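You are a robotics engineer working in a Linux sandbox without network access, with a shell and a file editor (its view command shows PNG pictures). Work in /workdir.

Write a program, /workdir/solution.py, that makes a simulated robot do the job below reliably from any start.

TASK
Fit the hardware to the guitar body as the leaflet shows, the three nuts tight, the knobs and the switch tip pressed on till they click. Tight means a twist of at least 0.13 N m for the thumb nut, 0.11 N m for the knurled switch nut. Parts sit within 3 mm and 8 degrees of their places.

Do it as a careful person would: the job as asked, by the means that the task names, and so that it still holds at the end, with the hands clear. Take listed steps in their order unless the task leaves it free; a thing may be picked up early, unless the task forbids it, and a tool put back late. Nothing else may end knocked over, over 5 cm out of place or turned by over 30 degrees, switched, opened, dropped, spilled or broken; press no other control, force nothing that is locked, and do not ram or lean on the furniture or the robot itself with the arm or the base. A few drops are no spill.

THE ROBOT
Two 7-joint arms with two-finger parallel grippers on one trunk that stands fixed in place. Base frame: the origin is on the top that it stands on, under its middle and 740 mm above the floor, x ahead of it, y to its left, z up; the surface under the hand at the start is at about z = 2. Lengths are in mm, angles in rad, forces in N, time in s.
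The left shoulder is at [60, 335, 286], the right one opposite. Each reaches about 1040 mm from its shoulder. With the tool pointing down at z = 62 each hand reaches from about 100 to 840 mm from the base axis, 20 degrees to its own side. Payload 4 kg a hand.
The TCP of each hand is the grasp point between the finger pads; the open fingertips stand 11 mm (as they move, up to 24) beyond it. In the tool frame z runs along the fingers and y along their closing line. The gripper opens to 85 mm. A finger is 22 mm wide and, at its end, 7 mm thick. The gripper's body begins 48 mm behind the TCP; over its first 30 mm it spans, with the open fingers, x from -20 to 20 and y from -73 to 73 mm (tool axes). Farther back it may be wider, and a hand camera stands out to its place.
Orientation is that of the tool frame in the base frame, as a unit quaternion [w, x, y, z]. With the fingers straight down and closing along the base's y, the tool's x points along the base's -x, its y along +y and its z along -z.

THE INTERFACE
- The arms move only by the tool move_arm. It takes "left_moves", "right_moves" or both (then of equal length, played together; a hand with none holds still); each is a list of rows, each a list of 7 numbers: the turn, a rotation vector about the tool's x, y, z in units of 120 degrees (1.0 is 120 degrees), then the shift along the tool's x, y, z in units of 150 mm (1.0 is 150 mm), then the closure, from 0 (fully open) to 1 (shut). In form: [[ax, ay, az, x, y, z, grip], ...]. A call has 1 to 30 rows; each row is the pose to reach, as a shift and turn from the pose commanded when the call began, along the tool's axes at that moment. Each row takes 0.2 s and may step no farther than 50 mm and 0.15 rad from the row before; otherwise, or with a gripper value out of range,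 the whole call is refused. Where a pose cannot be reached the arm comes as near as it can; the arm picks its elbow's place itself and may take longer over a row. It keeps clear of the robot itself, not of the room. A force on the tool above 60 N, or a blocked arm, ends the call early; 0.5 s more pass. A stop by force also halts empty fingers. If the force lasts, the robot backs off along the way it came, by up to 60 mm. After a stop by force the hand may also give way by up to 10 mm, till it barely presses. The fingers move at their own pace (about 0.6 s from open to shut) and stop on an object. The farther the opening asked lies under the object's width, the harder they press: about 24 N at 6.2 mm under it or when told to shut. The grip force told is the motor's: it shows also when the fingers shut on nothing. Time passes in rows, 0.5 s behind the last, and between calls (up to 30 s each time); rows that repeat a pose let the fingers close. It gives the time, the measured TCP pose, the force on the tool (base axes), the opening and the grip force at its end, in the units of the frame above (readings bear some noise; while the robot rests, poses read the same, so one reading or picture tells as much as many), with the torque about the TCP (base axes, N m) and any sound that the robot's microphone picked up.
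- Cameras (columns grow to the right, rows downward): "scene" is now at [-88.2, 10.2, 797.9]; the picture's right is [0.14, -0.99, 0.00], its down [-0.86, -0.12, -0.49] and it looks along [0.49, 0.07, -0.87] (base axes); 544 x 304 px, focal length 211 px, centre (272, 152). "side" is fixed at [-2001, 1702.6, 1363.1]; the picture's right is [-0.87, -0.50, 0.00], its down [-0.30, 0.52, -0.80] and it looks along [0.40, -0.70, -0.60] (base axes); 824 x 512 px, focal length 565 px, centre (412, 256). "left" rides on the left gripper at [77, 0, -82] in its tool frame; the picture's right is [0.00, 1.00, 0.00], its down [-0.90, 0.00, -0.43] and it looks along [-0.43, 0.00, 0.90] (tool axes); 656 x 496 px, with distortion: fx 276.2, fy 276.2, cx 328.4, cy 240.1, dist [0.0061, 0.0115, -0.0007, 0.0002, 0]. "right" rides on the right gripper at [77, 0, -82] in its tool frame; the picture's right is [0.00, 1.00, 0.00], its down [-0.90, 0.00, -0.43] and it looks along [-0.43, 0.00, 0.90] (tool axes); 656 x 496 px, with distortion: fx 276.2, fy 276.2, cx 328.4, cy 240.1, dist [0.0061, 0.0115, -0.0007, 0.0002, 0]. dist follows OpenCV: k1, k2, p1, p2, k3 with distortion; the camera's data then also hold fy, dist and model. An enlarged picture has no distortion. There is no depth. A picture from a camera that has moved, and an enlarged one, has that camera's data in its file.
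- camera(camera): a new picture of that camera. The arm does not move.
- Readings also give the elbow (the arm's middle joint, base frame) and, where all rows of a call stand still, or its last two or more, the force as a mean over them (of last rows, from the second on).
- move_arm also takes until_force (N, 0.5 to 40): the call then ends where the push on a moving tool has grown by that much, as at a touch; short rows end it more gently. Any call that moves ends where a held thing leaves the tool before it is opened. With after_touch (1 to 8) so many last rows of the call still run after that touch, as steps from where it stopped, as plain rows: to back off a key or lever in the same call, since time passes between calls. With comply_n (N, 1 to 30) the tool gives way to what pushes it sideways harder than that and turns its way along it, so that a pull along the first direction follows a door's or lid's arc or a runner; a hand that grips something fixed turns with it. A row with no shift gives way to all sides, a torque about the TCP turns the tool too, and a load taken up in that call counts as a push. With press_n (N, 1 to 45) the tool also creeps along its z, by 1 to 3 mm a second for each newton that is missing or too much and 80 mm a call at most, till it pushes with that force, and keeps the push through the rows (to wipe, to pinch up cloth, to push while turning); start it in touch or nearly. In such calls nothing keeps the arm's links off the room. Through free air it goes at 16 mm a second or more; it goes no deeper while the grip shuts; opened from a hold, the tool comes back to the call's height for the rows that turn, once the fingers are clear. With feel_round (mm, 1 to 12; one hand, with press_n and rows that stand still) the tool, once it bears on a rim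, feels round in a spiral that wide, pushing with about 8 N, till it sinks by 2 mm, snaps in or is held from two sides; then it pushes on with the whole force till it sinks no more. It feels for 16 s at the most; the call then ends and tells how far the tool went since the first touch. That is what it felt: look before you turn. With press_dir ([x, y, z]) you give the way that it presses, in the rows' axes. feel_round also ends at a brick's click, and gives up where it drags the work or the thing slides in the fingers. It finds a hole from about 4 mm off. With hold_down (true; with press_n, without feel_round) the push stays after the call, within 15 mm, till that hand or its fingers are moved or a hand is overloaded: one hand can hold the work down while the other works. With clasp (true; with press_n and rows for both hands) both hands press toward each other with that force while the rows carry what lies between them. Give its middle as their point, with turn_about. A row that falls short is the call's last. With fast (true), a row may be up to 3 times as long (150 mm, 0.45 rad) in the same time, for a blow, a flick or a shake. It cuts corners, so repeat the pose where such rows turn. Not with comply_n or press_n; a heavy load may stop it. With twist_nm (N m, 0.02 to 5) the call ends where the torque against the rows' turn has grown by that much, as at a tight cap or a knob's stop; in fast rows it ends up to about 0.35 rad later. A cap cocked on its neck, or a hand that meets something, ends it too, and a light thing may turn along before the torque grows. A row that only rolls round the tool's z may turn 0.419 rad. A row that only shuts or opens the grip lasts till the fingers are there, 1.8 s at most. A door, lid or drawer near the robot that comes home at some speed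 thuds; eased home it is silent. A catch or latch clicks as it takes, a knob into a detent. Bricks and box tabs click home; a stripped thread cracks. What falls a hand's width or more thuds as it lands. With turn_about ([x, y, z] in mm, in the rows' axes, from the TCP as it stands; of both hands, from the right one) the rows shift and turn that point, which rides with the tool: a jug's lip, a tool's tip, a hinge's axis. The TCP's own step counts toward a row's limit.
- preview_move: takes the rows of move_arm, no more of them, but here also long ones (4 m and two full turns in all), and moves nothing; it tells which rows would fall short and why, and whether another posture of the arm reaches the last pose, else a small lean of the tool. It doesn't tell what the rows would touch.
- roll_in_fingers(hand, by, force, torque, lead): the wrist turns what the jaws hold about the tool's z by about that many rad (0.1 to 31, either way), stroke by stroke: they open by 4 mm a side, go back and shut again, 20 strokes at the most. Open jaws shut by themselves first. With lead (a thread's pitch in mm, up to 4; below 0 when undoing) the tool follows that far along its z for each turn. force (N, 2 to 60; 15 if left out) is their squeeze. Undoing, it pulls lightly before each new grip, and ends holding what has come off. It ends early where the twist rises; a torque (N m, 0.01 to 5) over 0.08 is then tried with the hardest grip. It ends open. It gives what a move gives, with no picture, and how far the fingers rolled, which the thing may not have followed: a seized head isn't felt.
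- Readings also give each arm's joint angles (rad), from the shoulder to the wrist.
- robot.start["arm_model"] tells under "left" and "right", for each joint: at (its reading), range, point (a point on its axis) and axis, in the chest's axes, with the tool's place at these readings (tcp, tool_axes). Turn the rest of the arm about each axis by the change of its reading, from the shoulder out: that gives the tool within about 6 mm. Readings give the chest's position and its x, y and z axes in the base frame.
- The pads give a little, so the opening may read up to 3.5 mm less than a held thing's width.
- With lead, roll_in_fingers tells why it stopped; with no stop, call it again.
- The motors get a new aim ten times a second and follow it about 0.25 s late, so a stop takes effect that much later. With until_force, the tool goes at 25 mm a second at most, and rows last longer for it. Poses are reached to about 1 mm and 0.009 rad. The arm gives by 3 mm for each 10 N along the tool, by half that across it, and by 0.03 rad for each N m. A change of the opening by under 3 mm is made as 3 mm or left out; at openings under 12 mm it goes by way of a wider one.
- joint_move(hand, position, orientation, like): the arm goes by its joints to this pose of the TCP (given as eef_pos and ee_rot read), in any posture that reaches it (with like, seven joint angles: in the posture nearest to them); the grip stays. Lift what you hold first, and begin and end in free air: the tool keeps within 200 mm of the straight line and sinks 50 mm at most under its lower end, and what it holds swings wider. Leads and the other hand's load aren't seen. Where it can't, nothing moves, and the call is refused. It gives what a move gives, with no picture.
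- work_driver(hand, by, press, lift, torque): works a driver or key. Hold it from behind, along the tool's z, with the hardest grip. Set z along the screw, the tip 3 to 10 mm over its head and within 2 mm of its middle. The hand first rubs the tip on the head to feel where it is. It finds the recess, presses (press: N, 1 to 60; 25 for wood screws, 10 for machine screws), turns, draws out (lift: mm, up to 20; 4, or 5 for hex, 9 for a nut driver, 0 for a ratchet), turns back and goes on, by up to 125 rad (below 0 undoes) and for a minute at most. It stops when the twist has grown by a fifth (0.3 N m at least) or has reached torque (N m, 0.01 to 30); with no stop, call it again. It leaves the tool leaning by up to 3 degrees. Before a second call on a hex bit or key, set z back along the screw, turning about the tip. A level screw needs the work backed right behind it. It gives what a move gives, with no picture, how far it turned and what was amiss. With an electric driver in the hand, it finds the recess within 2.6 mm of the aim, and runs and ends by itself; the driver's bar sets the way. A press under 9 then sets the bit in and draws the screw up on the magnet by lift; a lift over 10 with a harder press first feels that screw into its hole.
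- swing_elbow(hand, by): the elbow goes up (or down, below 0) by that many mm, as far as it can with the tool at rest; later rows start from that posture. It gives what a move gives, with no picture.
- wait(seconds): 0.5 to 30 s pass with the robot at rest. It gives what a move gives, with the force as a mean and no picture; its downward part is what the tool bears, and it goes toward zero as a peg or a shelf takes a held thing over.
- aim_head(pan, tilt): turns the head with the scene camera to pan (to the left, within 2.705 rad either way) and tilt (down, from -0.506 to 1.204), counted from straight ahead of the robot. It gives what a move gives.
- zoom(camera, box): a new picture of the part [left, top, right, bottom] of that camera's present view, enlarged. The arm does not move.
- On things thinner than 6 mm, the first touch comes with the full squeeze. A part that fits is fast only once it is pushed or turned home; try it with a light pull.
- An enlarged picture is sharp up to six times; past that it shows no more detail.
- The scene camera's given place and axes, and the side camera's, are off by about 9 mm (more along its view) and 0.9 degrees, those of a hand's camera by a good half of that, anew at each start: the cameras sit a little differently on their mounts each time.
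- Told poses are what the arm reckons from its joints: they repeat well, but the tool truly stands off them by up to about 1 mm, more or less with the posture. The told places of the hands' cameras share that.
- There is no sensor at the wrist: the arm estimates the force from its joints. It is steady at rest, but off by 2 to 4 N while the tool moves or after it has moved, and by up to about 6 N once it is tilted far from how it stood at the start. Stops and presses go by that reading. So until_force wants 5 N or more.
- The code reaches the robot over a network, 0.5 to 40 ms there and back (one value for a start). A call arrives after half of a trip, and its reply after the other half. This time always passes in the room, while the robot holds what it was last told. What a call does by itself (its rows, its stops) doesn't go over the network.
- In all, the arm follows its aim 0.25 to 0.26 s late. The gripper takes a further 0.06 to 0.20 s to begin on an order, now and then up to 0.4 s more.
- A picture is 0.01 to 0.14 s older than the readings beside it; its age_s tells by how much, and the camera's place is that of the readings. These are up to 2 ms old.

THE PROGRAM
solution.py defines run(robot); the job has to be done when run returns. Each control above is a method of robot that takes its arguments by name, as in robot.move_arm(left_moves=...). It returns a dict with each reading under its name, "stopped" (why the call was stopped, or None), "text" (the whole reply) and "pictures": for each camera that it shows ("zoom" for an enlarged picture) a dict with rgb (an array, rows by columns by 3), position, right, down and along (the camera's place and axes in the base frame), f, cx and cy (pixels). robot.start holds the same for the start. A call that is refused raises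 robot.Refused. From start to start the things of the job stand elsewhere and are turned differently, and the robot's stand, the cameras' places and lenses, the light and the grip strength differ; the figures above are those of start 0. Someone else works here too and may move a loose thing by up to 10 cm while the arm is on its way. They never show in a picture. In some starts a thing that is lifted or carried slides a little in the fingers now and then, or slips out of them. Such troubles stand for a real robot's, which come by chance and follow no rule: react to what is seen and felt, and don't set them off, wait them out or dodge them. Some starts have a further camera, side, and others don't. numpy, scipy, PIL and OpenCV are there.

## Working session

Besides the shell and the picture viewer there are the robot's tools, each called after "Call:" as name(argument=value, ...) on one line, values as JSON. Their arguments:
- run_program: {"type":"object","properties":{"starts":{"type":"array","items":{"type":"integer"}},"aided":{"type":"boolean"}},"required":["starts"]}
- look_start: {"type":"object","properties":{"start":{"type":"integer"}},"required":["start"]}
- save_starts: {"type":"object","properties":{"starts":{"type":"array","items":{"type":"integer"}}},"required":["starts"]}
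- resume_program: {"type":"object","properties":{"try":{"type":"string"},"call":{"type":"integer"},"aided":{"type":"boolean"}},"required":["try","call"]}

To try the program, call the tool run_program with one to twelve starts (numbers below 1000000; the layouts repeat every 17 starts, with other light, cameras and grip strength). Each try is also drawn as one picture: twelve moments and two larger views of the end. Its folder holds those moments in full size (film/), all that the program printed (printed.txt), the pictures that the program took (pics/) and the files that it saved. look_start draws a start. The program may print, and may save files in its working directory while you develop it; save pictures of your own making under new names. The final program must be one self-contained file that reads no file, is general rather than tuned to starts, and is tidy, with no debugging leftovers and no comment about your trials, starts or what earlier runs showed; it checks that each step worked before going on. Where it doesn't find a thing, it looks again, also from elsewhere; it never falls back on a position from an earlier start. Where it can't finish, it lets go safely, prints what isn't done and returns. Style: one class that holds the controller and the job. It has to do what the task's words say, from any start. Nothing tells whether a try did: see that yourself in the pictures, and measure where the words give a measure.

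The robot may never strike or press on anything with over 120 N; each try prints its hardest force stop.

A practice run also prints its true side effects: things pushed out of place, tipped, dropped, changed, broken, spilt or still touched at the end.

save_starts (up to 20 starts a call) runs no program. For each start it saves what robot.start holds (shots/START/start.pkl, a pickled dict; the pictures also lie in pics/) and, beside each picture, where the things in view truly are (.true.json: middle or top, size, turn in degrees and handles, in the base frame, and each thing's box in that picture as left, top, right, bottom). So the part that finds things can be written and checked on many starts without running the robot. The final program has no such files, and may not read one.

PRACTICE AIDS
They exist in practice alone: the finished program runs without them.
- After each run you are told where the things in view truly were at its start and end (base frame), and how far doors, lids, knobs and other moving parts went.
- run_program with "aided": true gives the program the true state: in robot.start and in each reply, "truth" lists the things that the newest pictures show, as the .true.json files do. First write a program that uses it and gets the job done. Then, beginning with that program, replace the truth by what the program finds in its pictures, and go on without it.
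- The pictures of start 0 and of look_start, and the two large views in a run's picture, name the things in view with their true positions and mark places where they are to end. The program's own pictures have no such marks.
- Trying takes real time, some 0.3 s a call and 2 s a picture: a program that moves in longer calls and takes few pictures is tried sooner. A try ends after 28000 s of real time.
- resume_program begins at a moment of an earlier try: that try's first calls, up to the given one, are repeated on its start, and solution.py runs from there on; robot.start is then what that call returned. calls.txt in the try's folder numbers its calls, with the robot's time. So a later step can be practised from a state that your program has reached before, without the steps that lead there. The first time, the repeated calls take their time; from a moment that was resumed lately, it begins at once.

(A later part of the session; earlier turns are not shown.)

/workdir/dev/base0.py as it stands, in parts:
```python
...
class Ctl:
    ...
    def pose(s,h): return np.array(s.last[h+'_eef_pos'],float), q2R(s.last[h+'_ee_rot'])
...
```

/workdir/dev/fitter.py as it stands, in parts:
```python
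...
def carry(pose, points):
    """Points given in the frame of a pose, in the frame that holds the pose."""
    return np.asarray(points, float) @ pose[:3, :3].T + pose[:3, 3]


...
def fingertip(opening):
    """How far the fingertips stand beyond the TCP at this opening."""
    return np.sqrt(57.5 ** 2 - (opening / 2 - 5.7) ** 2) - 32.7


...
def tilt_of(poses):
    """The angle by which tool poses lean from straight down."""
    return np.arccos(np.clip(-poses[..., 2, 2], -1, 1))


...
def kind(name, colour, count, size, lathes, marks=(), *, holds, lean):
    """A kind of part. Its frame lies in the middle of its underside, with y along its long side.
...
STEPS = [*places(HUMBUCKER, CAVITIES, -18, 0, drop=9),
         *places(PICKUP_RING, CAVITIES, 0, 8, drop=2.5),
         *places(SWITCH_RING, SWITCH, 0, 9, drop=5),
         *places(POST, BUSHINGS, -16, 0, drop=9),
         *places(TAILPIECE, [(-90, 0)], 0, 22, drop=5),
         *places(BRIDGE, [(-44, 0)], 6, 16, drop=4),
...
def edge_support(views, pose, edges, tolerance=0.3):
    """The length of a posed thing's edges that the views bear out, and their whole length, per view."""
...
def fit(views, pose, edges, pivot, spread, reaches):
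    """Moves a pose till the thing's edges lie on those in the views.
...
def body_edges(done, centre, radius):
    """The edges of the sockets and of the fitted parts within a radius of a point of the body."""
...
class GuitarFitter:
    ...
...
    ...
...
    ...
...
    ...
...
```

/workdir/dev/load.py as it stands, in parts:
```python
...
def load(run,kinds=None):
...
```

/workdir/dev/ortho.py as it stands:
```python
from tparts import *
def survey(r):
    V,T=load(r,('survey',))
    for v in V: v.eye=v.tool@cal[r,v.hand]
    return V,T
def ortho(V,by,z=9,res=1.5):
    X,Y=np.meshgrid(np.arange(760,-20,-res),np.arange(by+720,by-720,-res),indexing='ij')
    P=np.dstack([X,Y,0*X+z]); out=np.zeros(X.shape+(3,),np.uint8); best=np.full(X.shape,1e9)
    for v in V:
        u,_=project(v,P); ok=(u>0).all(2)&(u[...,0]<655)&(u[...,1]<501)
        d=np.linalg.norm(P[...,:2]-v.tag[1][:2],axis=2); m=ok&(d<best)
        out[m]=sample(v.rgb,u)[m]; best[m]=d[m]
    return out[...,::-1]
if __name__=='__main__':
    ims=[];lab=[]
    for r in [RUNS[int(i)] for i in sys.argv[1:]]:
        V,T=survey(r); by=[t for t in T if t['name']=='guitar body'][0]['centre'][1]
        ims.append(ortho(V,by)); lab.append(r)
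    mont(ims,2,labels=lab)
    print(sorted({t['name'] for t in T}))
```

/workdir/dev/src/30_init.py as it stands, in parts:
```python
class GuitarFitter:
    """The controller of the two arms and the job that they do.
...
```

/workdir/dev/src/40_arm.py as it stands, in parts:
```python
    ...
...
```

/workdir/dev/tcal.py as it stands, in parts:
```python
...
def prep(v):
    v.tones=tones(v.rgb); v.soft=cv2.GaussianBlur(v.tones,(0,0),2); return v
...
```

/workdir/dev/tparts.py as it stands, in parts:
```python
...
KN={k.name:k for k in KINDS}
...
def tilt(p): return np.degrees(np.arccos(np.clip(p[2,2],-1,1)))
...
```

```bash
        """A pose as bearing and radius of the wrist, height of the TCP, lean and roll."""
        wrist = self.wrist(hand, pose)
        bearing = np.arctan2(wrist[1], wrist[0])
        axes = turn(-bearing * UP) @ pose[:3, :3]
        lean = swing(-UP, axes[:, 2])
        across = turn(-lean) @ axes[:, 0]
        return np.array([bearing, np.hypot(*wrist[:2]), pose[2, 3], *lean[:2], np.arctan2(across[1], across[0])])

    def from_polar(self, hand, polar):
        """The reverse of polar; the tool leans about its TCP where the wrist would be out of reach."""
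        bearing, radius, height, *lean, roll = polar
        axes = turn(bearing * UP) @ turn([*lean, 0]) @ turn(roll * UP) @ TOOL_DOWN
        outward = np.array([np.cos(bearing), np.sin(bearing), 0])
        place = self.shoulder[hand] + radius * outward + WRIST_TO_TCP * axes[:, 2]
        extra = np.array(sorted(np.arange(-0.6, 0.61, 0.02), key=abs))
        poses = frame(turn(extra[:, None] * np.cross(UP, outward)) @ axes, [*place[:2], height])
        span = np.linalg.norm(self.wrist(hand, poses), axis=1)
        return poses[np.argmin(np.abs(span - np.clip(span, REACH[0] - 4, REACH[1] + 4)))]

    def route(self, hand, goal):
        """Rows that take the tool up, round the shoulder above all things, and down to the goal."""
        start, end = self.polar(hand, self.aim[hand]), self.polar(hand, goal)
        wound = self.state[hand + "_joint angles"][6] * (-1 if hand == "left" else 1)
        start[5] = wound + wrap(start[5] - wound)
        legs = [[self.aim[hand], goal]] if np.abs((end - start) / [0.3, 120, 150, 0.3, 0.3, 1]).max() < 1 else []
        for level in (0, 130, 170, 220, 280, 350):
            corners = [start, start.copy(), end.copy(), end]
            for corner in corners[1:3]:
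                corner[2] = max(corner[2], level)
            legs.append([self.aim[hand]] + [
                self.from_polar(hand, a + (b - a) * share) for a, b in zip(corners, corners[1:])
                for share in np.linspace(0, 1, 1 + int(np.ceil(np.abs((b - a) / ROUTE_STEP).max())))[1:]] + [goal])
        routes, shortfalls = [self.steps(leg, 40.0) for leg in legs], []
        for poses in routes:
            path = np.array([self.aim[hand], *self.steps([self.aim[hand]] + poses, 10.0)])
            room = self.headroom(hand, path)
            needed = np.minimum(*(room[tip] - 1 + 0.3 * np.linalg.norm(path[:, :3, 3] - path[tip, :3, 3], axis=1)
                                  for tip in (0, -1)))
            shortfalls.append((np.minimum(needed, 20) - room).max())
            if shortfalls[-1] <= 0:
                break
        return routes[int(np.argmin(shortfalls))]

    def travel(self, hand, goal, opening=None):
        """Takes the tool through free air to a pose, with the other hand out of the way."""
        other = HANDS[1 - HANDS.index(hand)]
        if not self.parked[other]:
            self.park(other)
        self.parked[hand] = False
        self.fly(hand, goal, opening)

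    def fly(self, hand, goal, opening=None):
        self.play(hand, self.route(hand, goal) + [goal] * 4, opening)
        if not self.arrived(hand, goal):
            self.settle(hand)
            if not self.arrived(hand, goal):
                self.unwind(hand)
                raise RuntimeError("the arm fell short of its goal")

    def arrived(self, hand, goal):
        miss = np.linalg.inv(goal) @ self.reading(hand)
        return np.linalg.norm(miss[:3, 3]) < 3 and np.linalg.norm(rotvec(miss)) < 0.025

    def unwind(self, hand):
        """Lifts the hand and brings the arm back into its plain posture, elbow up."""
        polar = self.polar(hand, self.aim[hand])
        self.line(hand, self.from_polar(hand, [*polar[:2], max(polar[2], 300), *polar[3:]]))
        bearing = float(np.clip(polar[0], -1.0, 1.0))
        pose = self.from_polar(hand, [bearing, 360, 360, 0, 0, 0])
        x, y, z, w = Rotation.from_matrix(pose[:3, :3]).as_quat()
        try:
            self.robot.joint_move(hand=hand, position=pose[:3, 3].tolist(), orientation=[w, x, y, z],
                                  like=[-bearing, 0.15, 0, 1.5, 0, 1.5, 0])
        except self.robot.Refused:
            pass
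        self.settle(hand)

    def park(self, hand):
        """Takes a hand out to its own side, clear of the other one."""
        side = 1 if hand == "left" else -1
        self.fly(hand, self.from_polar(hand, [side * 1.15, 360, 330, 0, 0, 0]))
        self.parked[hand] = True

    # ------------------------------------------------------------- obstacles

    def draw_heights(self, without=None):
        """Draws the height maps of all things but one: a tight one for the fingers, a wide one for the rest."""
        heights = np.kron(self.clutter.astype(np.float32), np.ones((MAP_CELL, MAP_CELL), np.float32))
        for centre, radius in [*((self.shoulder[hand], 52) for hand in HANDS), (HEAD_POLE, 62)]:
            cv2.circle(heights, tuple(int(index) for index in cells(centre)[::-1]), radius, 330, -1)
        for board in self.boards:
            top = area(carry(board, BOARD_CORNERS))
            heights[top] = np.maximum(heights[top], board[2, 3] + BOARD_SIZE[2])
        things = [carry(part.pose, part.kind.skin) for part in self.loose if part is not without] + self.bumps
        if self.body is not None:
            heights[area(carry(self.body, BODY_OUTLINE * 1.01))] = self.body[2, 3]
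            things += [carry(self.body @ step.home, step.kind.skin) for step in self.done]
            things += [carry(self.body @ place, solid.rims[0]) for solid, place in SOCKETS]
        for points in things:
            np.maximum.at(heights, cells(points), points[:, 2].astype(np.float32))
        self.tight, self.wide = (cv2.dilate(heights, np.ones((side, side), np.uint8)) for side in (3, 17))

    @staticmethod
    def height_over(heights, poses, points):
        """The least height of some points of the tool over a height map, for each of its poses."""
        room = np.empty(len(poses))
        for first in range(0, len(poses), 500):
            chunk = poses[first:first + 500].astype(np.float32)
            placed = np.swapaxes(chunk[:, :3, :3] @ points.T.astype(np.float32) + chunk[:, :3, 3:], 1, 2)
            room[first:first + 500] = (placed[..., 2] - heights[cells(placed)]).min(1)
        return room

    def clearance(self, poses, width, gap):
        """By how much the hand could sink from these poses, its fingers a gap from a part of that width."""
        return np.minimum(self.height_over(self.tight, poses, finger_points(width, gap)) - FINGER_ROOM,
                          self.height_over(self.wide, poses, hand_points(width + 2 * gap)) - HAND_ROOM)

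    def headroom(self, hand, poses):
        """The height by which the hand and what it holds clear all things, with room to the sides."""
        part = self.held[hand]
        points = [finger_points(self.opening(hand), 0), hand_points(self.opening(hand))]
        points += [within(part.grip, part.kind.skin[::12])] if part else [finger_points(20, 0)]
        return self.height_over(self.wide, poses, np.vstack(points))

E
cat > 50_views.py <<'E'
    # --------------------------------------------------------------- cameras

    def picture(self, hand, box):
        """An enlarged picture of a box in a hand camera's view; the arm is at rest in free air."""
        view = view_of(self.robot.zoom(camera=hand, box=[float(edge) for edge in box])["pictures"]["zoom"])
        self.aim[hand] = view.tool = view.eye @ np.linalg.inv(CAMERA_MOUNT)
        self.bias[hand] = view.tool[:3, 3] - self.state[hand + "_eef_pos"]
        view.eye, view.hand, view.opening = view.tool @ self.mount[hand], hand, self.opening(hand)
        return view

    def look(self, hand, point, radius):
        """A picture from where the hand stands, just wide enough for a ball round the point."""
        lens = self.robot.start["pictures"][hand]
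        height, width = lens["rgb"].shape[:2]
        x, y, depth = within(self.reading(hand) @ self.mount[hand], point)
        half = np.clip(lens["f"] * radius * np.sqrt(x * x + y * y + depth * depth) / depth ** 2,
                       height / 12, height / 2.1) * np.array([width / height, 1])
        middle = np.clip(lens["f"] * np.array([x, y]) / depth + [lens["cx"], lens["cy"]], half, [width, height] - half)
        return self.picture(hand, [*(middle - half), *(middle + half)])

    def calibrate(self, hand):
        """Finds how a camera sits on its hand, from its pictures of the finger pads."""
        def edges(view, _):
            return pad_edges(view.opening)

        side, fits = 1 if hand == "left" else -1, []
        for bearing, lean in ((0.2, -0.5), (0.7, -0.3), (-0.5, -0.1)):
            self.travel(hand, self.from_polar(hand, [side * bearing, 340, 330, 0, lean, 0]), FULL_OPENING)
            views = [self.picture(hand, box) for box in PAD_BOXES[:-1]]
            self.play(hand, [self.aim[hand]] * 8, 30)
            views.append(self.picture(hand, PAD_BOXES[-1]))
            for view in views:
                view.eye = CAMERA_MOUNT
            across = np.arange(-13, 13.1, 0.7)
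            poses = search(views, frame(origin=np.arange(-15, 15.1, 1.5)[:, None] * CAMERA_MOUNT[:3, 2]),
                           grid(across, across, [0]) @ CAMERA_MOUNT[:3, :3].T, edges, np.zeros(3), 1.0)
            for pose in poses[:2]:
                pose = fit(views, pose, edges, np.zeros(3), [9, 9, 9, 0.012, 0.012, 0.012],
                           [1.5, 1, 0.7, 0.5, 0.35, 0.25, 0.2, 0.15])
                fits.append((np.divide(*edge_support(views, pose, edges, 0.15)), pose))
            share, pose = max(fits, key=lambda pair: pair[0])
            if share > 0.62:
                break
        self.mount[hand] = np.linalg.inv(pose) @ CAMERA_MOUNT
        self.set_fingers(hand, FULL_OPENING)

    def viewpoint(self, hand, point, distance, wish, taken):
        """The cost and the pose of the tool for seeing a point from near a direction, and from none taken before."""
        outward = unit((point - self.shoulder[hand]) * [1, 1, 0])
        roll, lean, sway = grid(np.arange(18) * np.pi / 9, np.arange(-0.6, 0.91, 0.15), [-0.3, 0, 0.3]).T
        tilt = -lean[:, None] * np.cross(UP, outward) + sway[:, None] * outward
        axes = np.array([self.aim[hand][:3, :3], *(turn(tilt) @ turn(roll[:, None] * UP) @ TOOL_DOWN)])
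        lines = unit(SIGHT_LINES[:3] if self.held[hand] else SIGHT_LINES)
        attitude, line, spare = grid(range(len(axes)), range(len(lines)), [0, 50, 120]).astype(int).T
        effort = np.linalg.norm(rotvec(axes @ axes[0].T), axis=1)[attitude]
        directions = -(axes[attitude] @ lines[line, :, None])[..., 0]
        eyes = point + (distance + spare)[:, None] * directions
        poses = frame(axes[attitude], eyes - axes[attitude] @ CAMERA_MOUNT[:3, 3])
        cost = self.strain(hand, poses) + 8 * angle_between(directions, unit(wish)) ** 2 + spare / 50
        cost += tilt_of(poses) ** 2 + (1.5 if self.held[hand] else 0.5) * effort
        cost += 0.3 * self.setbacks * self.random.random(len(axes))[attitude]
        for direction in taken:
            cost += 40 * np.maximum(0, 0.55 - angle_between(directions, direction)) ** 2
        order = np.argsort(cost)[:np.isfinite(cost).sum()]
        for first in range(0, len(order), 300):
            some = order[first:first + 300]
            sight = point + 12 * UP + np.arange(30, distance, 10)[:, None, None] * directions[some]
            some = some[(sight[..., 2] > self.wide[cells(sight)]).all(0) | (first > 2000)]
            some = some[self.headroom(hand, poses[some]) > 18]
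            if len(some):
                return cost[some[0]], poses[some[0]]
        return np.inf, None

    def views_of(self, point, radius, distance, wishes, hands=HANDS):
        """Pictures of a ball round the point, one from near each direction, by the hand that is better placed."""
        hand = min(hands, key=lambda hand: self.viewpoint(hand, point, distance, np.mean(wishes, 0), [])[0]
                   + 0.7 * self.parked[hand]) if len(hands) > 1 else hands[0]
        views = []
        for wish in wishes:
            pose = self.viewpoint(hand, point, distance, wish, [unit(view.eye[:3, 3] - point) for view in views])[1]
            if pose is not None:
                self.travel(hand, pose, None if self.held[hand] else FULL_OPENING)
                views.append(self.look(hand, point, radius))
        return views

    def stereo(self, point, radius, hands=HANDS):
        """Two close-ups of a ball round the point."""
        aside = self.aim[hands[0]][:3, 1] if self.held[hands[0]] else np.array([0.0, 1.0, 0.0])
        views = self.views_of(point, radius, 185, [UP + 0.3 * aside, UP - 0.3 * aside], hands)
        if len(views) < 2:
            raise RuntimeError("no hand can look at the place")
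        return views

E
cat > 60_bench.py <<'E'
    # ------------------------------------------------------------- the bench

    def overview(self):
        """Roughly where the body lies, as the head's camera sees it."""
        views = []
        for hand in HANDS:
            self.park(hand)
        for pan in (-0.7, 0.0, 0.7):
            self.robot.aim_head(pan=pan, tilt=1.0)
            views.append(view_of(self.robot.camera(camera="scene")["pictures"]["scene"]))
        ahead = (np.abs(self.places[..., 0] - 350) < 250) & (np.abs(self.places[..., 1]) < 850)
        return self.match_body(views, ahead, 15)[:3, 3]

    @staticmethod
    def match_body(views, allowed, degrees):
        contrast, pose = best_match(chart(views, BODY_HEIGHT)["teal"], outline_points(BODY_OUTLINE),
                                    np.radians(np.arange(0, 360, degrees)), 20, allowed)
        if contrast < 0.2:
            raise RuntimeError("the body is not to be seen")
        return shifted(pose, BODY_HEIGHT * UP)

    def survey(self, middle):
        """Pictures from high up that cover the bench on both sides of a point."""
        views, wish = [], UP + 0.12 * min(self.setbacks, 3) * unit(self.random.normal(size=3) * [1, 1, 0])
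        for row, offset in enumerate(range(-500, 501, 200)):
            for x in (500, 215) if row % 2 else (215, 500):
                views += self.views_of(np.array([x, middle[1] + offset, 10.0]), 175, 400, [wish])
        return views

    def distances(self, point):
        return np.linalg.norm(self.places[..., :2] - point[:2], axis=2)

    def find_bench(self):
        """Finds the body, the leaflet, the boards and the loose parts."""
        middle = self.overview() if self.body is None else self.leaflet[:3, 3] - [180, 0, 0]
        views = self.survey(middle)
        body = self.match_body(views, self.distances(middle) < 260, 4)
        maps = chart(views, 16.0)
        beside = ~area(carry(body, BODY_OUTLINE), MAP_CELL)
        contrast, leaflet = best_match(
            maps["paper"], grid(np.arange(0, 14, 2), np.arange(-LEAFLET_HALF_WIDTH, LEAFLET_HALF_WIDTH + 1, 2), [0]),
            np.radians(np.arange(-10, 11)), 14, beside & (self.distances(body[:3, 3]) < 480))
        if contrast < 0.3:
            raise RuntimeError("the leaflet is not to be seen")
        self.body, self.leaflet, self.loose, self.bumps = body, leaflet, [], []
        self.map_bench(maps)
        self.find_boards(views, maps["sharp"], beside & self.work_area)
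        self.draw_heights()
        self.measure_body(views)
        self.take_stock(views, 8)

    def map_bench(self, maps):
        """Marks out where parts may lie, and how high the leaflet, the wall and the things of other jobs stand."""
        depth, aside, _ = np.moveaxis(within(self.leaflet, self.places), -1, 0)
        leaflet = (depth > -6) & (np.abs(aside) < LEAFLET_HALF_WIDTH + 8)
        outside = np.abs(aside) > WORK_HALF_WIDTH
        self.marked = maps["sharp"] > 0.45
        self.clutter = np.select(
            [depth > WALL_DISTANCE, leaflet, (np.abs(aside) > WORK_HALF_WIDTH + 120) & (depth > -25),
             outside & (~maps["seen"] | grown(maps["foreign"] > 0.6, 2)), outside & grown(self.marked, 2)],
            [2000, LEAFLET_HEIGHT * ramp(depth, -6, LEAFLET_HALF_DEPTH - 6) + 5, LEAFLET_HEIGHT, CLUTTER_HEIGHT, 25])
        self.work_area = (np.abs(aside) < WORK_HALF_WIDTH + 25) & (depth < WALL_DISTANCE) & ~leaflet
        self.work_area &= (aside < WORK_HALF_WIDTH) & (self.places[..., 0] > 30)
        for centre in (*self.shoulder.values(), HEAD_POLE):
            self.work_area &= self.distances(centre) > 60

    def find_boards(self, views, sharp, allowed):
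        outline = rim(1, 0, BOARD_SIZE[:2] / 2 - 1, np.zeros(2), 1)[0]
        self.boards = []
        for _ in range(7):
            guess = best_match(sharp, outline, np.radians(np.arange(0, 180, 2)), 8, allowed)[1]
            if guess is None or len(self.boards) == 2:
                break
            board = fit(views, guess, board_edges, np.zeros(3), [5, 5, 1, 1e-3, 1e-3, 0.03], [5, 3, 2, 1, 0.7])
            found = np.divide(*edge_support(views, board, board_edges, 0.6)) > 0.42
            self.boards += [board] if found else []
            allowed = allowed & (self.distances(guess[:3, 3]) > (140 if found else 20))

    def measure_body(self, views, hands=HANDS):
        """Refines the body's pose, first in the views that it was found in, then in close-ups."""
        edges = body_edges(self.done, np.zeros(3), 200)
        self.body = fit(views, self.body, edges, np.zeros(3), [5, 5, 1, 1e-4, 1e-4, 0.03], [6, 4, 2.5, 1.5, 1])
        views = [view for x in (-65, 85) for view in self.stereo(carry(self.body, [x, 0, 0]), 115, hands)]
        edges = body_edges(self.done, np.zeros(3), 200)
        self.body = fit(views, self.body, edges, np.zeros(3), [3, 3, 2, 1e-4, 1e-4, 0.02], [3, 2, 1.2, 0.7, 0.5])
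        self.draw_heights()
        if np.divide(*edge_support(views, self.body, edges, 0.5)) < 0.35:
            raise RuntimeError("the body is not where it seemed to be")

    # ----------------------------------------------------------- loose parts

    def missing(self, kind):
        return kind.count - sum(thing.kind is kind for thing in self.loose + self.done)

    def take_stock(self, views, misses):
        """Examines the likeliest spots in the views till each kind is complete or too many showed nothing."""
        levels = cv2.erode(np.minimum(self.tight[::MAP_CELL, ::MAP_CELL], self.body[2, 3]), disc(12))
        maps = chart(views, cv2.GaussianBlur(cv2.dilate(levels, disc(12)), (0, 0), 3) + 9)
        fixed = [carry(self.body @ place, solid.rims[0]) for solid, place in SOCKETS]
        fixed += [carry(self.body @ step.home, step.kind.skin) for step in self.done]
        for kind in KINDS:
            layer = sum(maps[name] * (1 if name == kind.colour else 0.3) for name in PART_COLOURS)
            yaws = [0] if kind.round else np.radians(np.arange(0, 180, 12))
            tried, failures = np.zeros(MAP_SHAPE, bool), 0
            while self.missing(kind) > 0 and failures < misses:
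                known = covered(np.vstack(fixed + [carry(part.pose, part.kind.skin) for part in self.loose]), 5)
                contrast, guess = best_match(layer * ~known, kind.skin, yaws, 8, self.work_area & ~known & ~tried)
                if contrast < 0.12:
                    break
                tried |= covered(carry(guess, kind.skin), 5)
                failures += self.examine(guess[:3, 3], kind) is None

    def floors(self, point, kind):
        """The heights at which a part near the point may rest."""
        body = area(carry(self.body, BODY_OUTLINE))[cells(point + grid([-1, 0, 1], [-1, 0, 1], [0]) * kind.radius)]
        levels = list(self.body[2, 3] + np.array([-8, 0, 8, 16, 23])) if body.any() else []
        return levels + ([] if body.all() else [0, BOARD_SIZE[2] - 0.5] + [PEG_SHOULDER] * (kind is SWITCH_RING))

    def examine(self, point, kind, doubt=14, hands=HANDS):
        """Measures the part near a point, which is likely of this kind, and notes it among the loose ones."""
        rivals = [other for other in KINDS if (other.colour, other.round) == (kind.colour, kind.round)]
        point = np.array([*point[:2], np.median(self.floors(point, kind)) + 6])
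        radius = max(other.radius for other in rivals) + doubt + 6
        views = self.stereo(point, radius, hands)
        part = find_pose(views, kind, point, self.floors(point, kind), doubt)
        if part.share < 0.65:
            part = likeliest([part] + [find_pose(views, other, point, self.floors(point, other), doubt)
                                       for other in rivals if other is not kind])
        if part.share > 0.35 and (part.share < 0.5 or part.pose[2, 2] < 0.75):
            point, axis = carry(part.pose, part.kind.middle), part.pose[:3, 2] * (-1 if kind.round else 1)
            wish = UP + 0.7 * unit(axis * [1, 1, 0] + [1e-3, 0, 0])
            views += self.views_of(point, part.kind.radius + 14, 185, [wish], [views[0].hand])
            part = find_pose(views, part.kind, point, [carry(part.pose, part.kind.hull)[:, 2].min()], 6)
        if part.share < 0.45 or colour_shares(views, part.kind, part.pose)[part.kind.colour] < 0.35:
            return None
        return self.note(part)

    def note(self, part):
        """Adds a part to the loose ones, in place of any that was thought to lie there."""
        middle = carry(part.pose, part.kind.middle)
        if part.kind.round:
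            part.pose = frame(turn(swing(UP, part.pose[:3, 2])), part.pose[:3, 3])
        if part.kind is SWITCH_RING and abs(middle[2] - PEG_SHOULDER) < 4:
            self.bumps.append(grid(np.arange(-6, 7), np.arange(-6, 7), [PEG_HEIGHT]) + middle * [1, 1, 0])
        self.loose = [other for other in self.loose
                      if np.linalg.norm(carry(other.pose, other.kind.middle) - middle) > 8] + [part]
        self.clutter[covered(carry(part.pose, part.kind.skin), 14) & (self.clutter <= CLUTTER_HEIGHT)
                     & (np.abs(within(self.leaflet, self.places)[..., 1]) > WORK_HALF_WIDTH)] = 0
        self.draw_heights()
        return part

    def forget(self, part):
        self.loose = [other for other in self.loose if other is not part]
        self.last_seen = part.pose[:3, 3]
        self.draw_heights()

    def loose_parts(self, kind):
        """The known loose parts of a kind; if there is none, it is sought, first near where one was last."""
        def known():
            return [part for part in self.loose if part.kind is kind]

        if self.last_seen is not None:
            point, self.last_seen = self.last_seen * [1, 1, 0] + 15 * UP, None
            self.take_stock(self.views_of(point, 150, 330, [UP + [0.25, 0, 0], UP - [0.25, 0, 0]]), 3)
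        if not known():
            self.take_stock(self.survey(self.leaflet[:3, 3]), 8)
        if not known():
            self.find_bench()
        if not known():
            raise RuntimeError("it is nowhere to be seen")
        return known()

E
cat > 70_plans.py <<'E'
    # ----------------------------------------------------------------- plans

    def picking(self, hand, part, hold):
        """For each grip of a hold, the cheapest way to take a part by it: the cost, the tool's pose and the gap."""
        poses = (part.pose @ part.kind.spins)[None] @ hold.grips[:, None]
        cost = tilt_of(poses) ** 2 + 3 * poses[..., 2, 1] ** 2 + self.setbacks * self.random.random(poses.shape[1])
        cost[(tilt_of(poses) > 1.1) | (np.abs(poses[..., 2, 1]) > 0.65)] = np.inf
        cost[np.isfinite(cost)] += self.strain(hand, poses[np.isfinite(cost)])
        extra, gaps = np.full(cost.shape, np.inf), np.zeros(cost.shape)
        for gap, price in reversed(GRIP_GAPS):
            gap = min(gap, (FULL_OPENING - hold.width) / 2)
            free = np.isfinite(cost) & (np.isfinite(extra) | (gaps == 0).all())
            for distance in (0, 25):
                free[free] = self.clearance(shifted(poses[free], distance * way_out(poses[free])), hold.width, gap) > 0
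            extra[free], gaps[free] = price, gap
        free = np.isfinite(extra)
        extra[free] += 0.6 * (self.height_over(self.wide, poses[free], finger_points(hold.width, 4)) < 0)
        best = np.arange(len(poses)), (cost + extra).argmin(1)
        return (cost + extra)[best], poses[best], gaps[best]

    def fitting(self, hand, step, width, grips):
        """For each grip, the cheapest way to fit the part from it: the cost, the spin and the height of release."""
        poses = (self.body @ step.home @ step.kind.spins)[None] @ grips[:, None]
        cost = 2.5 * (1 + self.setbacks) * tilt_of(poses) ** 2
        cost[tilt_of(poses) > (0.01 if step.twist else 1.15)] = np.inf
        if step.twist:
            cost[np.hypot(*grips[:, :2, 3].T) > 1.5] = np.inf
        cost[np.isfinite(cost)] += self.strain(hand, poses[np.isfinite(cost)])
        lift = np.zeros(cost.shape)
        lift[np.isfinite(cost)] = np.maximum(0, -self.clearance(poses[np.isfinite(cost)], width, RELEASE_GAP))
        cost = np.where(lift <= step.drop + 0.3 * self.setbacks, cost + 0.2 * lift, np.inf)
        if step.twist:
            cost = ndimage.maximum_filter1d(cost, 5, axis=1, mode="wrap")
        best = np.arange(len(poses)), cost.argmin(1)
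        return cost[best], step.kind.spins[best[1]], lift[best]

    def free_spots(self, step):
        """Level, empty spots on the bench and the boards, and how handy each is for taking a part to its place."""
        heights = self.tight[::MAP_CELL, ::MAP_CELL]
        uneven = (cv2.morphologyEx(heights, cv2.MORPH_GRADIENT, disc(1)) > 1) | (heights > 20) | ~self.work_area
        radius = max(38, step.kind.radius + 12) / MAP_CELL
        free = ~grown(uneven, radius)
        unmarked = free & ~grown(self.marked, radius / 2)
        spots = (self.places + heights[..., None] * UP)[::8, ::8][(unmarked if unmarked.sum() > 2000 else free)[::8, ::8]]
        spots = self.random.permutation(spots)[:50]
        attitudes = turn(np.arange(4)[:, None, None] * np.pi / 2 * UP) @ TOOL_DOWN
        target = (self.body @ step.home)[:3, 3]
        cost = np.min([self.strain(hand, frame(attitudes, spots)).min(0)
                       + self.strain(hand, frame(attitudes, target)).min() for hand in HANDS], 0)
        return spots, np.minimum(cost, 12) + 0.002 * np.linalg.norm(spots - target, axis=1)

    def resting(self, hand, width, rest, spots, spot_costs):
        """The cheapest spot and heading for setting a part down in a given way: the cost and the tool's pose."""
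        poses = frame(turn(np.arange(12)[:, None, None] * np.pi / 6 * UP), spots) @ rest
        cost = self.strain(hand, poses) + spot_costs
        cost[np.isfinite(cost)] += np.where(self.clearance(poses[np.isfinite(cost)], width, RELEASE_GAP) > -0.5, 0, np.inf)
        best = np.unravel_index(cost.argmin(), cost.shape)
        return cost[best], poses[best]

    def plan(self, step):
        """The cheapest way to take a loose part: straight to its place, or first to a spot where it lies better."""
        plans, takes = [], []
        for part in self.loose_parts(step.kind):
            self.draw_heights(without=part)
            for hand, hold in product(HANDS, step.kind.holds):
                cost, poses, gaps = self.picking(hand, part, hold)
                able = np.isfinite(cost)
                if able.any():
                    takes.append(SimpleNamespace(part=part, hand=hand, width=hold.width, grips=hold.grips[able],
                                                 cost=(cost + hold.cost)[able], poses=poses[able], gaps=gaps[able]))
                    cost = takes[-1].cost + self.fitting(hand, step, hold.width, takes[-1].grips)[0]
                    plans.append((cost.min() + 0.3 * self.parked[hand], takes[-1], cost.argmin(), True))
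        self.draw_heights()
        if min((plan[0] for plan in plans), default=np.inf) > 5:
            spots = self.free_spots(step)
            for take in takes:
                cost, poses = rests(step.kind, take.width, take.grips)
                plans += [(3 + take.cost[index] + cost[index]
                           + self.resting(take.hand, take.width, poses[index], *spots)[0], take, index, False)
                          for index in np.argsort(take.cost + cost)[:6]]
        cost, take, index, direct = min(plans, key=lambda plan: plan[0], default=(np.inf, None, 0, False))
        if not np.isfinite(cost):
            raise RuntimeError("there is no room for the fingers")
        return SimpleNamespace(part=take.part, hand=take.hand, width=take.width, pose=take.poses[index],
                               gap=take.gaps[index], direct=direct, cost=cost)

E
cat > 80_job.py <<'E'
    # -------------------------------------------------------------- handling

    def pick(self, plan):
        """Takes a loose part, once a last look has shown that it is still there."""
        hand, part, kind = plan.hand, plan.part, plan.part.kind
        out, grip = way_out(plan.pose), np.linalg.inv(part.pose) @ plan.pose
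        self.travel(hand, shifted(plan.pose, (kind.size[2] + 28) * out), FULL_OPENING)
        view = self.look(hand, carry(part.pose, kind.middle), kind.radius + 12)
        seen = refit([view], kind, part.pose, [2, 2, 0.4, 0.01, 0.01, 1e-3 if kind.round else 0.03], [2.5, 1.5, 0.8, 0.4])
        if seen.share < 0.35:
            self.forget(part)
            raise RuntimeError("it is no longer where it was")
        goal = seen.pose @ grip
        self.line(hand, shifted(goal, (kind.size[2] + 12) * out), plan.width + 2 * plan.gap, rest=3)
        if not self.line(hand, goal, step=4, rest=1, until_force=TOUCH_FORCE):
            if (self.aim[hand][:3, 3] - goal[:3, 3]) @ out > 2.5:
                self.line(hand, shifted(self.aim[hand], 45 * out))
                self.forget(part)
                raise RuntimeError("the fingers met something on the way to it")
            self.line(hand, shifted(self.aim[hand], 0.7 * out))
        grip = np.linalg.inv(seen.pose) @ self.aim[hand]
        self.set_fingers(hand, 0)
        self.forget(part)
        if not -4.5 < self.opening(hand) - plan.width < 1.5:
            self.let_go(hand, plan.width + 2 * plan.gap)
            raise RuntimeError("the fingers did not close on it as they should")
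        self.held[hand], self.last_seen = SimpleNamespace(kind=kind, grip=grip, width=plan.width), None
        self.line(hand, shifted(self.aim[hand], 50 * unit(out + UP)), step=8)

    def let_go(self, hand, opening):
        """Opens the fingers and draws them back."""
        self.held[hand] = None
        self.set_fingers(hand, opening)
        self.line(hand, shifted(self.aim[hand], 40 * way_out(self.aim[hand])), step=8, rest=3)

    def check_grip(self, hand):
        """Measures how the part lies between the pads, where it can only slide and turn in their plane."""
        part = self.held[hand]
        kind, pose = part.kind, np.linalg.inv(part.grip)
        view = self.look(hand, carry(self.reading(hand) @ pose, kind.middle), kind.radius + 12)
        view.eye = self.mount[hand]
        seen = refit([view], kind, pose, [0.6, 0.2, 1.2, 0.01, 0.03, 0.006], [1.5, 0.9, 0.5, 0.3, 0.25])
        middle = carry(pose, kind.middle)
        turned = frame(turn(np.radians(np.arange(-36, 37, 6))[:, None] * [0, 1, 0]), middle) @ shifted(pose, -middle)
        shifts = np.arange(-12, 12.1, 0.7)[:, None] * unit(np.cross(middle - view.eye[:3, 3], [0, 1, 0]))
        slid = likeliest([refit([view], kind, guess, [2, 0.2, 4, 0.01, 0.1, 0.006], [1.5, 0.9, 0.5, 0.3, 0.25])
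                          for guess in search([view], turned, shifts, part_edges(kind), kind.middle, 0.8)[:2]])
        seen = slid if slid.share > seen.share + 0.1 else seen
        if seen.share < 0.3:
            raise RuntimeError("it does not lie in the fingers as it should")
        part.grip = np.linalg.inv(seen.pose)

    def set_down(self, hand, step):
        """Sets the held part down on a free spot, as nearly upright as its grip allows, and measures it there."""
        part = self.held[hand]
        cost, goal = self.resting(hand, part.width, rests(part.kind, part.width, part.grip[None])[1][0],
                                  *self.free_spots(step))
        self.travel(hand, shifted(goal, 25 * UP))
        self.line(hand, shifted(goal, -0.5 * UP), step=2.5, rest=1, until_force=TOUCH_FORCE)
        self.last_seen = carry(self.aim[hand] @ np.linalg.inv(part.grip), part.kind.middle)
        self.let_go(hand, part.width + 2 * RELEASE_GAP + 4)
        if self.examine(self.last_seen, part.kind, 20):
            self.last_seen = None

    def locate_place(self, hand, step):
        """The body's pose as this hand sees it at the place of a step."""
        centre, radius = step.home[:3, 3] * [1, 1, 0], step.kind.radius + 3
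        views = self.stereo(carry(self.body, centre + 8 * UP), radius + 14, [hand])
        edges = body_edges(self.done, centre, radius)
        body = fit(views, self.body, edges, centre, [1.5, 1.5, 0.7, 1e-4, 1e-4, 1e-4 if step.kind.round else 0.004],
                   [2, 1.2, 0.7, 0.4, 0.3])
        if np.divide(*edge_support(views, body, edges)) < 0.25:
            views = self.views_of(carry(self.body, [20, 0, 0]), 280, 420, [UP], [hand])
            self.body = self.match_body(views, self.distances(self.body[:3, 3]) < 160, 4)
            self.measure_body(views, [hand])
            return self.body
        return body

    def upright_grip(self, hand, step):
        """The grip to reckon with: a nut is taken to be in line with the tool if it nearly is."""
        part = self.held[hand]
        pose = np.linalg.inv(part.grip)
        if step.twist and angle_between(pose[:3, 2], -UP) < 0.1:
            middle = carry(pose, part.kind.middle)
            pose = frame(turn(swing(pose[:3, 2], -UP)), middle) @ shifted(pose, -middle)
        return np.linalg.inv(pose)

    def seat_of(self, hand, step, body):
        """The tool's pose with the held part home, and how far above it the fingers have to stay."""
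        grip = self.upright_grip(hand, step)
        cost, spin, lift = self.fitting(hand, step, self.held[hand].width, grip[None])
        if not np.isfinite(cost[0]):
            raise RuntimeError("it cannot be fitted from this grip")
        return body @ step.home @ spin[0] @ grip, lift[0]

    def insert(self, hand, step):
        """Sets the held part on its place and lets it go there; returns the body's pose as measured for it."""
        self.travel(hand, shifted(self.seat_of(hand, step, self.body)[0], (step.depth + 50) * UP))
        body = self.locate_place(hand, step)
        self.travel(hand, shifted(self.seat_of(hand, step, body)[0], (step.depth + 20) * UP))
        self.check_grip(hand)
        seat, lift = self.seat_of(hand, step, body)
        self.travel(hand, shifted(seat, (step.depth + 12) * UP))
        self.line(hand, shifted(seat, (lift - 0.5) * UP), step=2, rest=2, until_force=TOUCH_FORCE)
        if self.aim[hand][2, 3] - seat[2, 3] > max(step.depth - 3, lift + 1.5):
            self.bear_down(hand, SEATING_FORCE, feel_round=3)
        part = self.held[hand]
        self.last_seen = carry(body, step.home[:3, 3])
        if step.twist:
            self.tighten(hand, step)
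        self.let_go(hand, part.width + 2 * RELEASE_GAP)
        return body

    def bear_down(self, hand, force, **options):
        """Pushes straight down with a force, then eases off."""
        self.play(hand, [self.aim[hand]] * 6, press_n=force, press_dir=(-self.aim[hand][2, :3]).tolist(), **options)
        pose = self.reading(hand)
        self.aim[hand] = shifted(pose, -ARM_GIVE * force * UP)
        self.line(hand, pose)

    def tighten(self, hand, step):
        self.held[hand] = None
        for _ in range(4):
            self.state = self.robot.roll_in_fingers(hand=hand, by=25.0, force=15.0, torque=step.twist, lead=THREAD_PITCH)
            if self.state["stopped"]:
                break
        self.aim[hand] = self.reading(hand)

    def press_home(self, hand, step, body):
        """Presses on the top of a part with the shut fingertips."""
        grip = frame(TOOL_DOWN, (step.kind.size[2] + fingertip(0)) * UP)
        poses = body @ step.home @ POST.spins @ grip
        cost = self.strain(hand, poses) + np.linalg.norm(rotvec(poses[:, :3, :3] @ self.aim[hand][:3, :3].T), axis=1)
        seat = poses[np.argmin(cost + 10 * (self.clearance(poses, 0, 0) < -1))]
        self.travel(hand, shifted(seat, (step.depth + 14) * UP), 0)
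        self.line(hand, shifted(seat, -14 * UP), step=1.5, until_force=CLICK_FORCE)
        self.line(hand, shifted(seat, 45 * UP), step=10, rest=3)

    def inspect(self, hand, step, body):
        """Tells whether the part sits on its place; if it lies anywhere near, it counts as loose again."""
        kind, home = step.kind, body @ step.home
        views = self.stereo(carry(home, kind.middle), kind.radius + 14, [hand])
        seen = likeliest([refit(views, kind, shifted(home, rise * UP), [1, 1, 3, 0.05, 0.05, 0.02], [2, 1.2, 0.7, 0.4])
                          for rise in np.arange(0, step.depth + 3, 3)])
        self.inspected = seen.share, within(home, seen.pose[:3, 3]), angle_between(seen.pose[:3, 2], UP)
        return seen.share > 0.3 and np.hypot(*self.inspected[1][:2]) < 2.5 and self.inspected[2] < 0.1

    # --------------------------------------------------------------- the job

    def attempt(self, step):
        """Brings a part one move nearer to its place; tells whether it is fitted now."""
        for hand in HANDS:
            if self.held[hand]:
                self.set_down(hand, step)
        plan = self.plan(step)
        self.pick(plan)
        if not plan.direct:
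            self.set_down(plan.hand, step)
            return False
        body = self.insert(plan.hand, step)
        if step.clicks:
            self.press_home(plan.hand, step, body)
        if not self.inspect(plan.hand, step, body):
            raise RuntimeError("it does not sit on its place")
        self.last_seen = None
        return True

    def persist(self, name, action):
        """Repeats an action till it tells that it is done; tells whether that came about."""
        self.setbacks = 0
        for _ in range(ATTEMPTS):
            try:
                if action():
                    return True
            except RuntimeError as trouble:
                print(f"{name}: {trouble}")
                self.setbacks += 1
        return False

    def prepare(self):
        for hand in HANDS:
            if self.mount[hand] is CAMERA_MOUNT:
                self.calibrate(hand)
        self.find_bench()
        return True

    def run(self):
        if self.persist("the bench", self.prepare):
            for step in STEPS:
                if not self.persist(step.kind.name, lambda: self.attempt(step)):
                    break
                self.done.append(step)
                self.draw_heights()
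        for hand in HANDS:
            self.park(hand)
        undone = [step.kind.name for step in STEPS[len(self.done):]]
        print("Not fitted: " + ", ".join(undone) if undone else "All parts are fitted.")


def run(robot):
    GuitarFitter(robot).run()
E
python3 - <<'E'
s=open('10_head.py').read()
s=s.replace('from types import','from itertools import product\nfrom types import')
s=s.replace('''                         [0.0, 0.0, 0.0, 1.0]])
''','''                         [0.0, 0.0, 0.0, 1.0]])
PAD_BOXES = ([108, 200, 548, 496], [120, 260, 310, 404], [346, 260, 536, 404], [230, 255, 426, 403])
HEAD_POLE = np.array([-20.0, 0.0, 0.0])
''')
open('10_head.py','w').write(s)
s=open('26_parts.py').read()
s=s.replace('PEG_SHOULDER,','BOARD_CORNERS = np.array([(1, 1, 0), (-1, 1, 0), (-1, -1, 0), (1, -1, 0)]) * (BOARD_SIZE / 2 + 0.5)\nPEG_SHOULDER,')
open('26_parts.py','w').write(s)
E
cd ..; ./build.sh; cat ../runs/010_start198/printed.txt | head -20
```

```text
17 parts
no view [ 95.35658692 406.48234589  23.24151307]
no view [ 184.11353895 -305.08390224   10.64072692]
no view [ 184.11353895 -305.08390224   10.64072692]
no view [ 302.5716765  -329.82704343   29.76875702]
no view [ 302.5716765  -329.82704343   29.76875702]
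no view [ 302.5716765  -329.82704343   29.76875702]
```

```bash
cd /workdir/dev; cat > tplan.py <<'E'
from ortho import *
import traceback
start=pickle.load(open('/workdir/shots/0/start.pkl','rb'))
RES=pickle.load(open('res.pkl','rb'))
def world(r,check=False):
    V,T=survey(r); V=[prep(v) for v in V]
    f=GuitarFitter(SimpleNamespace(start=start)); b=[t for t in T if t['name']=='guitar body'][0]
    f.overview=lambda:np.array(b['centre'])+[20,-40,0]; f.survey=lambda m:V
    def mb(views,hands=None):
        e=body_edges([],np.zeros(3),200); f.body=fit(views,f.body,e,np.zeros(3),[5,5,1,1e-4,1e-4,.03],[6,4,2.5,1.5,1]); f.draw_heights(); f.bs=np.divide(*edge_support(views,f.body,e,.6))
    f.measure_body=mb; f.log=[]
    mine=[x for x in RES if x[0]==r]
    def ex(point,kind,doubt=14,hands=None):
        for _,t,p,*_ in mine:
            k=KN[t['name']]
            if np.abs(np.array(t['centre'][:2])-point[:2]).max()<14 and (k.colour,k.round)==(kind.colour,kind.round):
                return f.note(SimpleNamespace(kind=k,pose=p.copy()))
        f.log.append(f"x {kind.name[:7]} {point[:2]-f.leaflet[:2,3]*[0,1]}"); return None
    f.examine=ex
    f.find_bench(); f.nmine=len(mine)
    return f
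def job(r):
    t0=time.time(); f=world(r); out=f"{r} boards {len(f.boards)} body {f.bs:.2f} z {f.body[2,3]:.1f} parts {len(f.loose)}/{f.nmine} {time.time()-t0:.0f}s "+' '.join(f.log[:12])
    if len(sys.argv)>1:
        for s in STEPS:
            if not any(p.kind is s.kind for p in f.loose): f.done.append(s); continue
            t0=time.time()
            try:
                p=f.plan(s); g=np.linalg.inv(p.part.pose)@p.pose; c,sp,l=f.fitting(p.hand,s,p.width,g[None])
                if p.cost>4 or len(sys.argv)>2: out+=f"\n   {s.kind.name[:10]:10s} T{tilt(p.part.pose):3.0f} {p.part.pose[:3,3].round()} {p.hand} {'direct' if p.direct else 'RELAY'} c{p.cost:.1f} w{p.width} gap{p.gap} pick{np.degrees(tilt_of(p.pose)):.0f} place{np.degrees(tilt_of(g)):.0f} lift{l[0]:.1f} tipz {carry(g,[0,0,fingertip(p.width)])} {time.time()-t0:.1f}s"
                f.loose=[q for q in f.loose if q is not p.part]
            except RuntimeError as e: out+=f"\n   {s.kind.name} FAIL {e}"
            f.done.append(s); f.draw_heights()
    return out
if __name__=='__main__':
    with Pool(2) as P:
        for o in P.imap(job,RUNS if len(sys.argv)<3 else RUNS[:2]): print(o,flush=True)
E
export OMP_NUM_THREADS=1 OPENBLAS_NUM_THREADS=1; time python3 tplan.py 1 1
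```

```text
multiprocessing.pool.RemoteTraceback: 
"""
Traceback (most recent call last):
  File "/workdir/dev/tplan.py", line 29, in job
    p=f.plan(s); g=np.linalg.inv(p.part.pose)@p.pose; c,sp,l=f.fitting(p.hand,s,p.width,g[None])
  File "/workdir/dev/fitter.py", line 1355, in plan
    spots = self.free_spots(step)
  File "/workdir/dev/fitter.py", line 1326, in free_spots
    attitudes = turn(np.arange(4)[:, None, None] * np.pi / 2 * UP) @ TOOL_DOWN
                ~~~~^^^^^^^^^^^^^^^^^^^^^^^^^^^^^^^^^^^^^^^^^^^^^^
  File "/workdir/dev/fitter.py", line 57, in turn
    return Rotation.from_rotvec(vector).as_matrix()
           ~~~~~~~~~~~~~~~~~~~~^^^^^^^^
  File "scipy/spatial/transform/_rotation.pyx", line 1280, in scipy.spatial.transform._rotation.Rotation.from_rotvec
ValueError: Expected `rot_vec` to have shape (3,) or (N, 3), got (4, 1, 3)
"""

The above exception was the direct cause of the following exception:

Traceback (most recent call last):
  File "/workdir/dev/tplan.py", line 37, in <module>
    for o in P.imap(job,RUNS if len(sys.argv)<3 else RUNS[:2]): print(o,flush=True)
             ~~~~~~^^^^^^^^^^^^^^^^^^^^^^^^^^^^^^^^^^^^^^^^^^^
ValueError: Expected `rot_vec` to have shape (3,) or (N, 3), got (4, 1, 3)

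real	0m40.815s
user	1m12.501s
sys	0m2.973s
```

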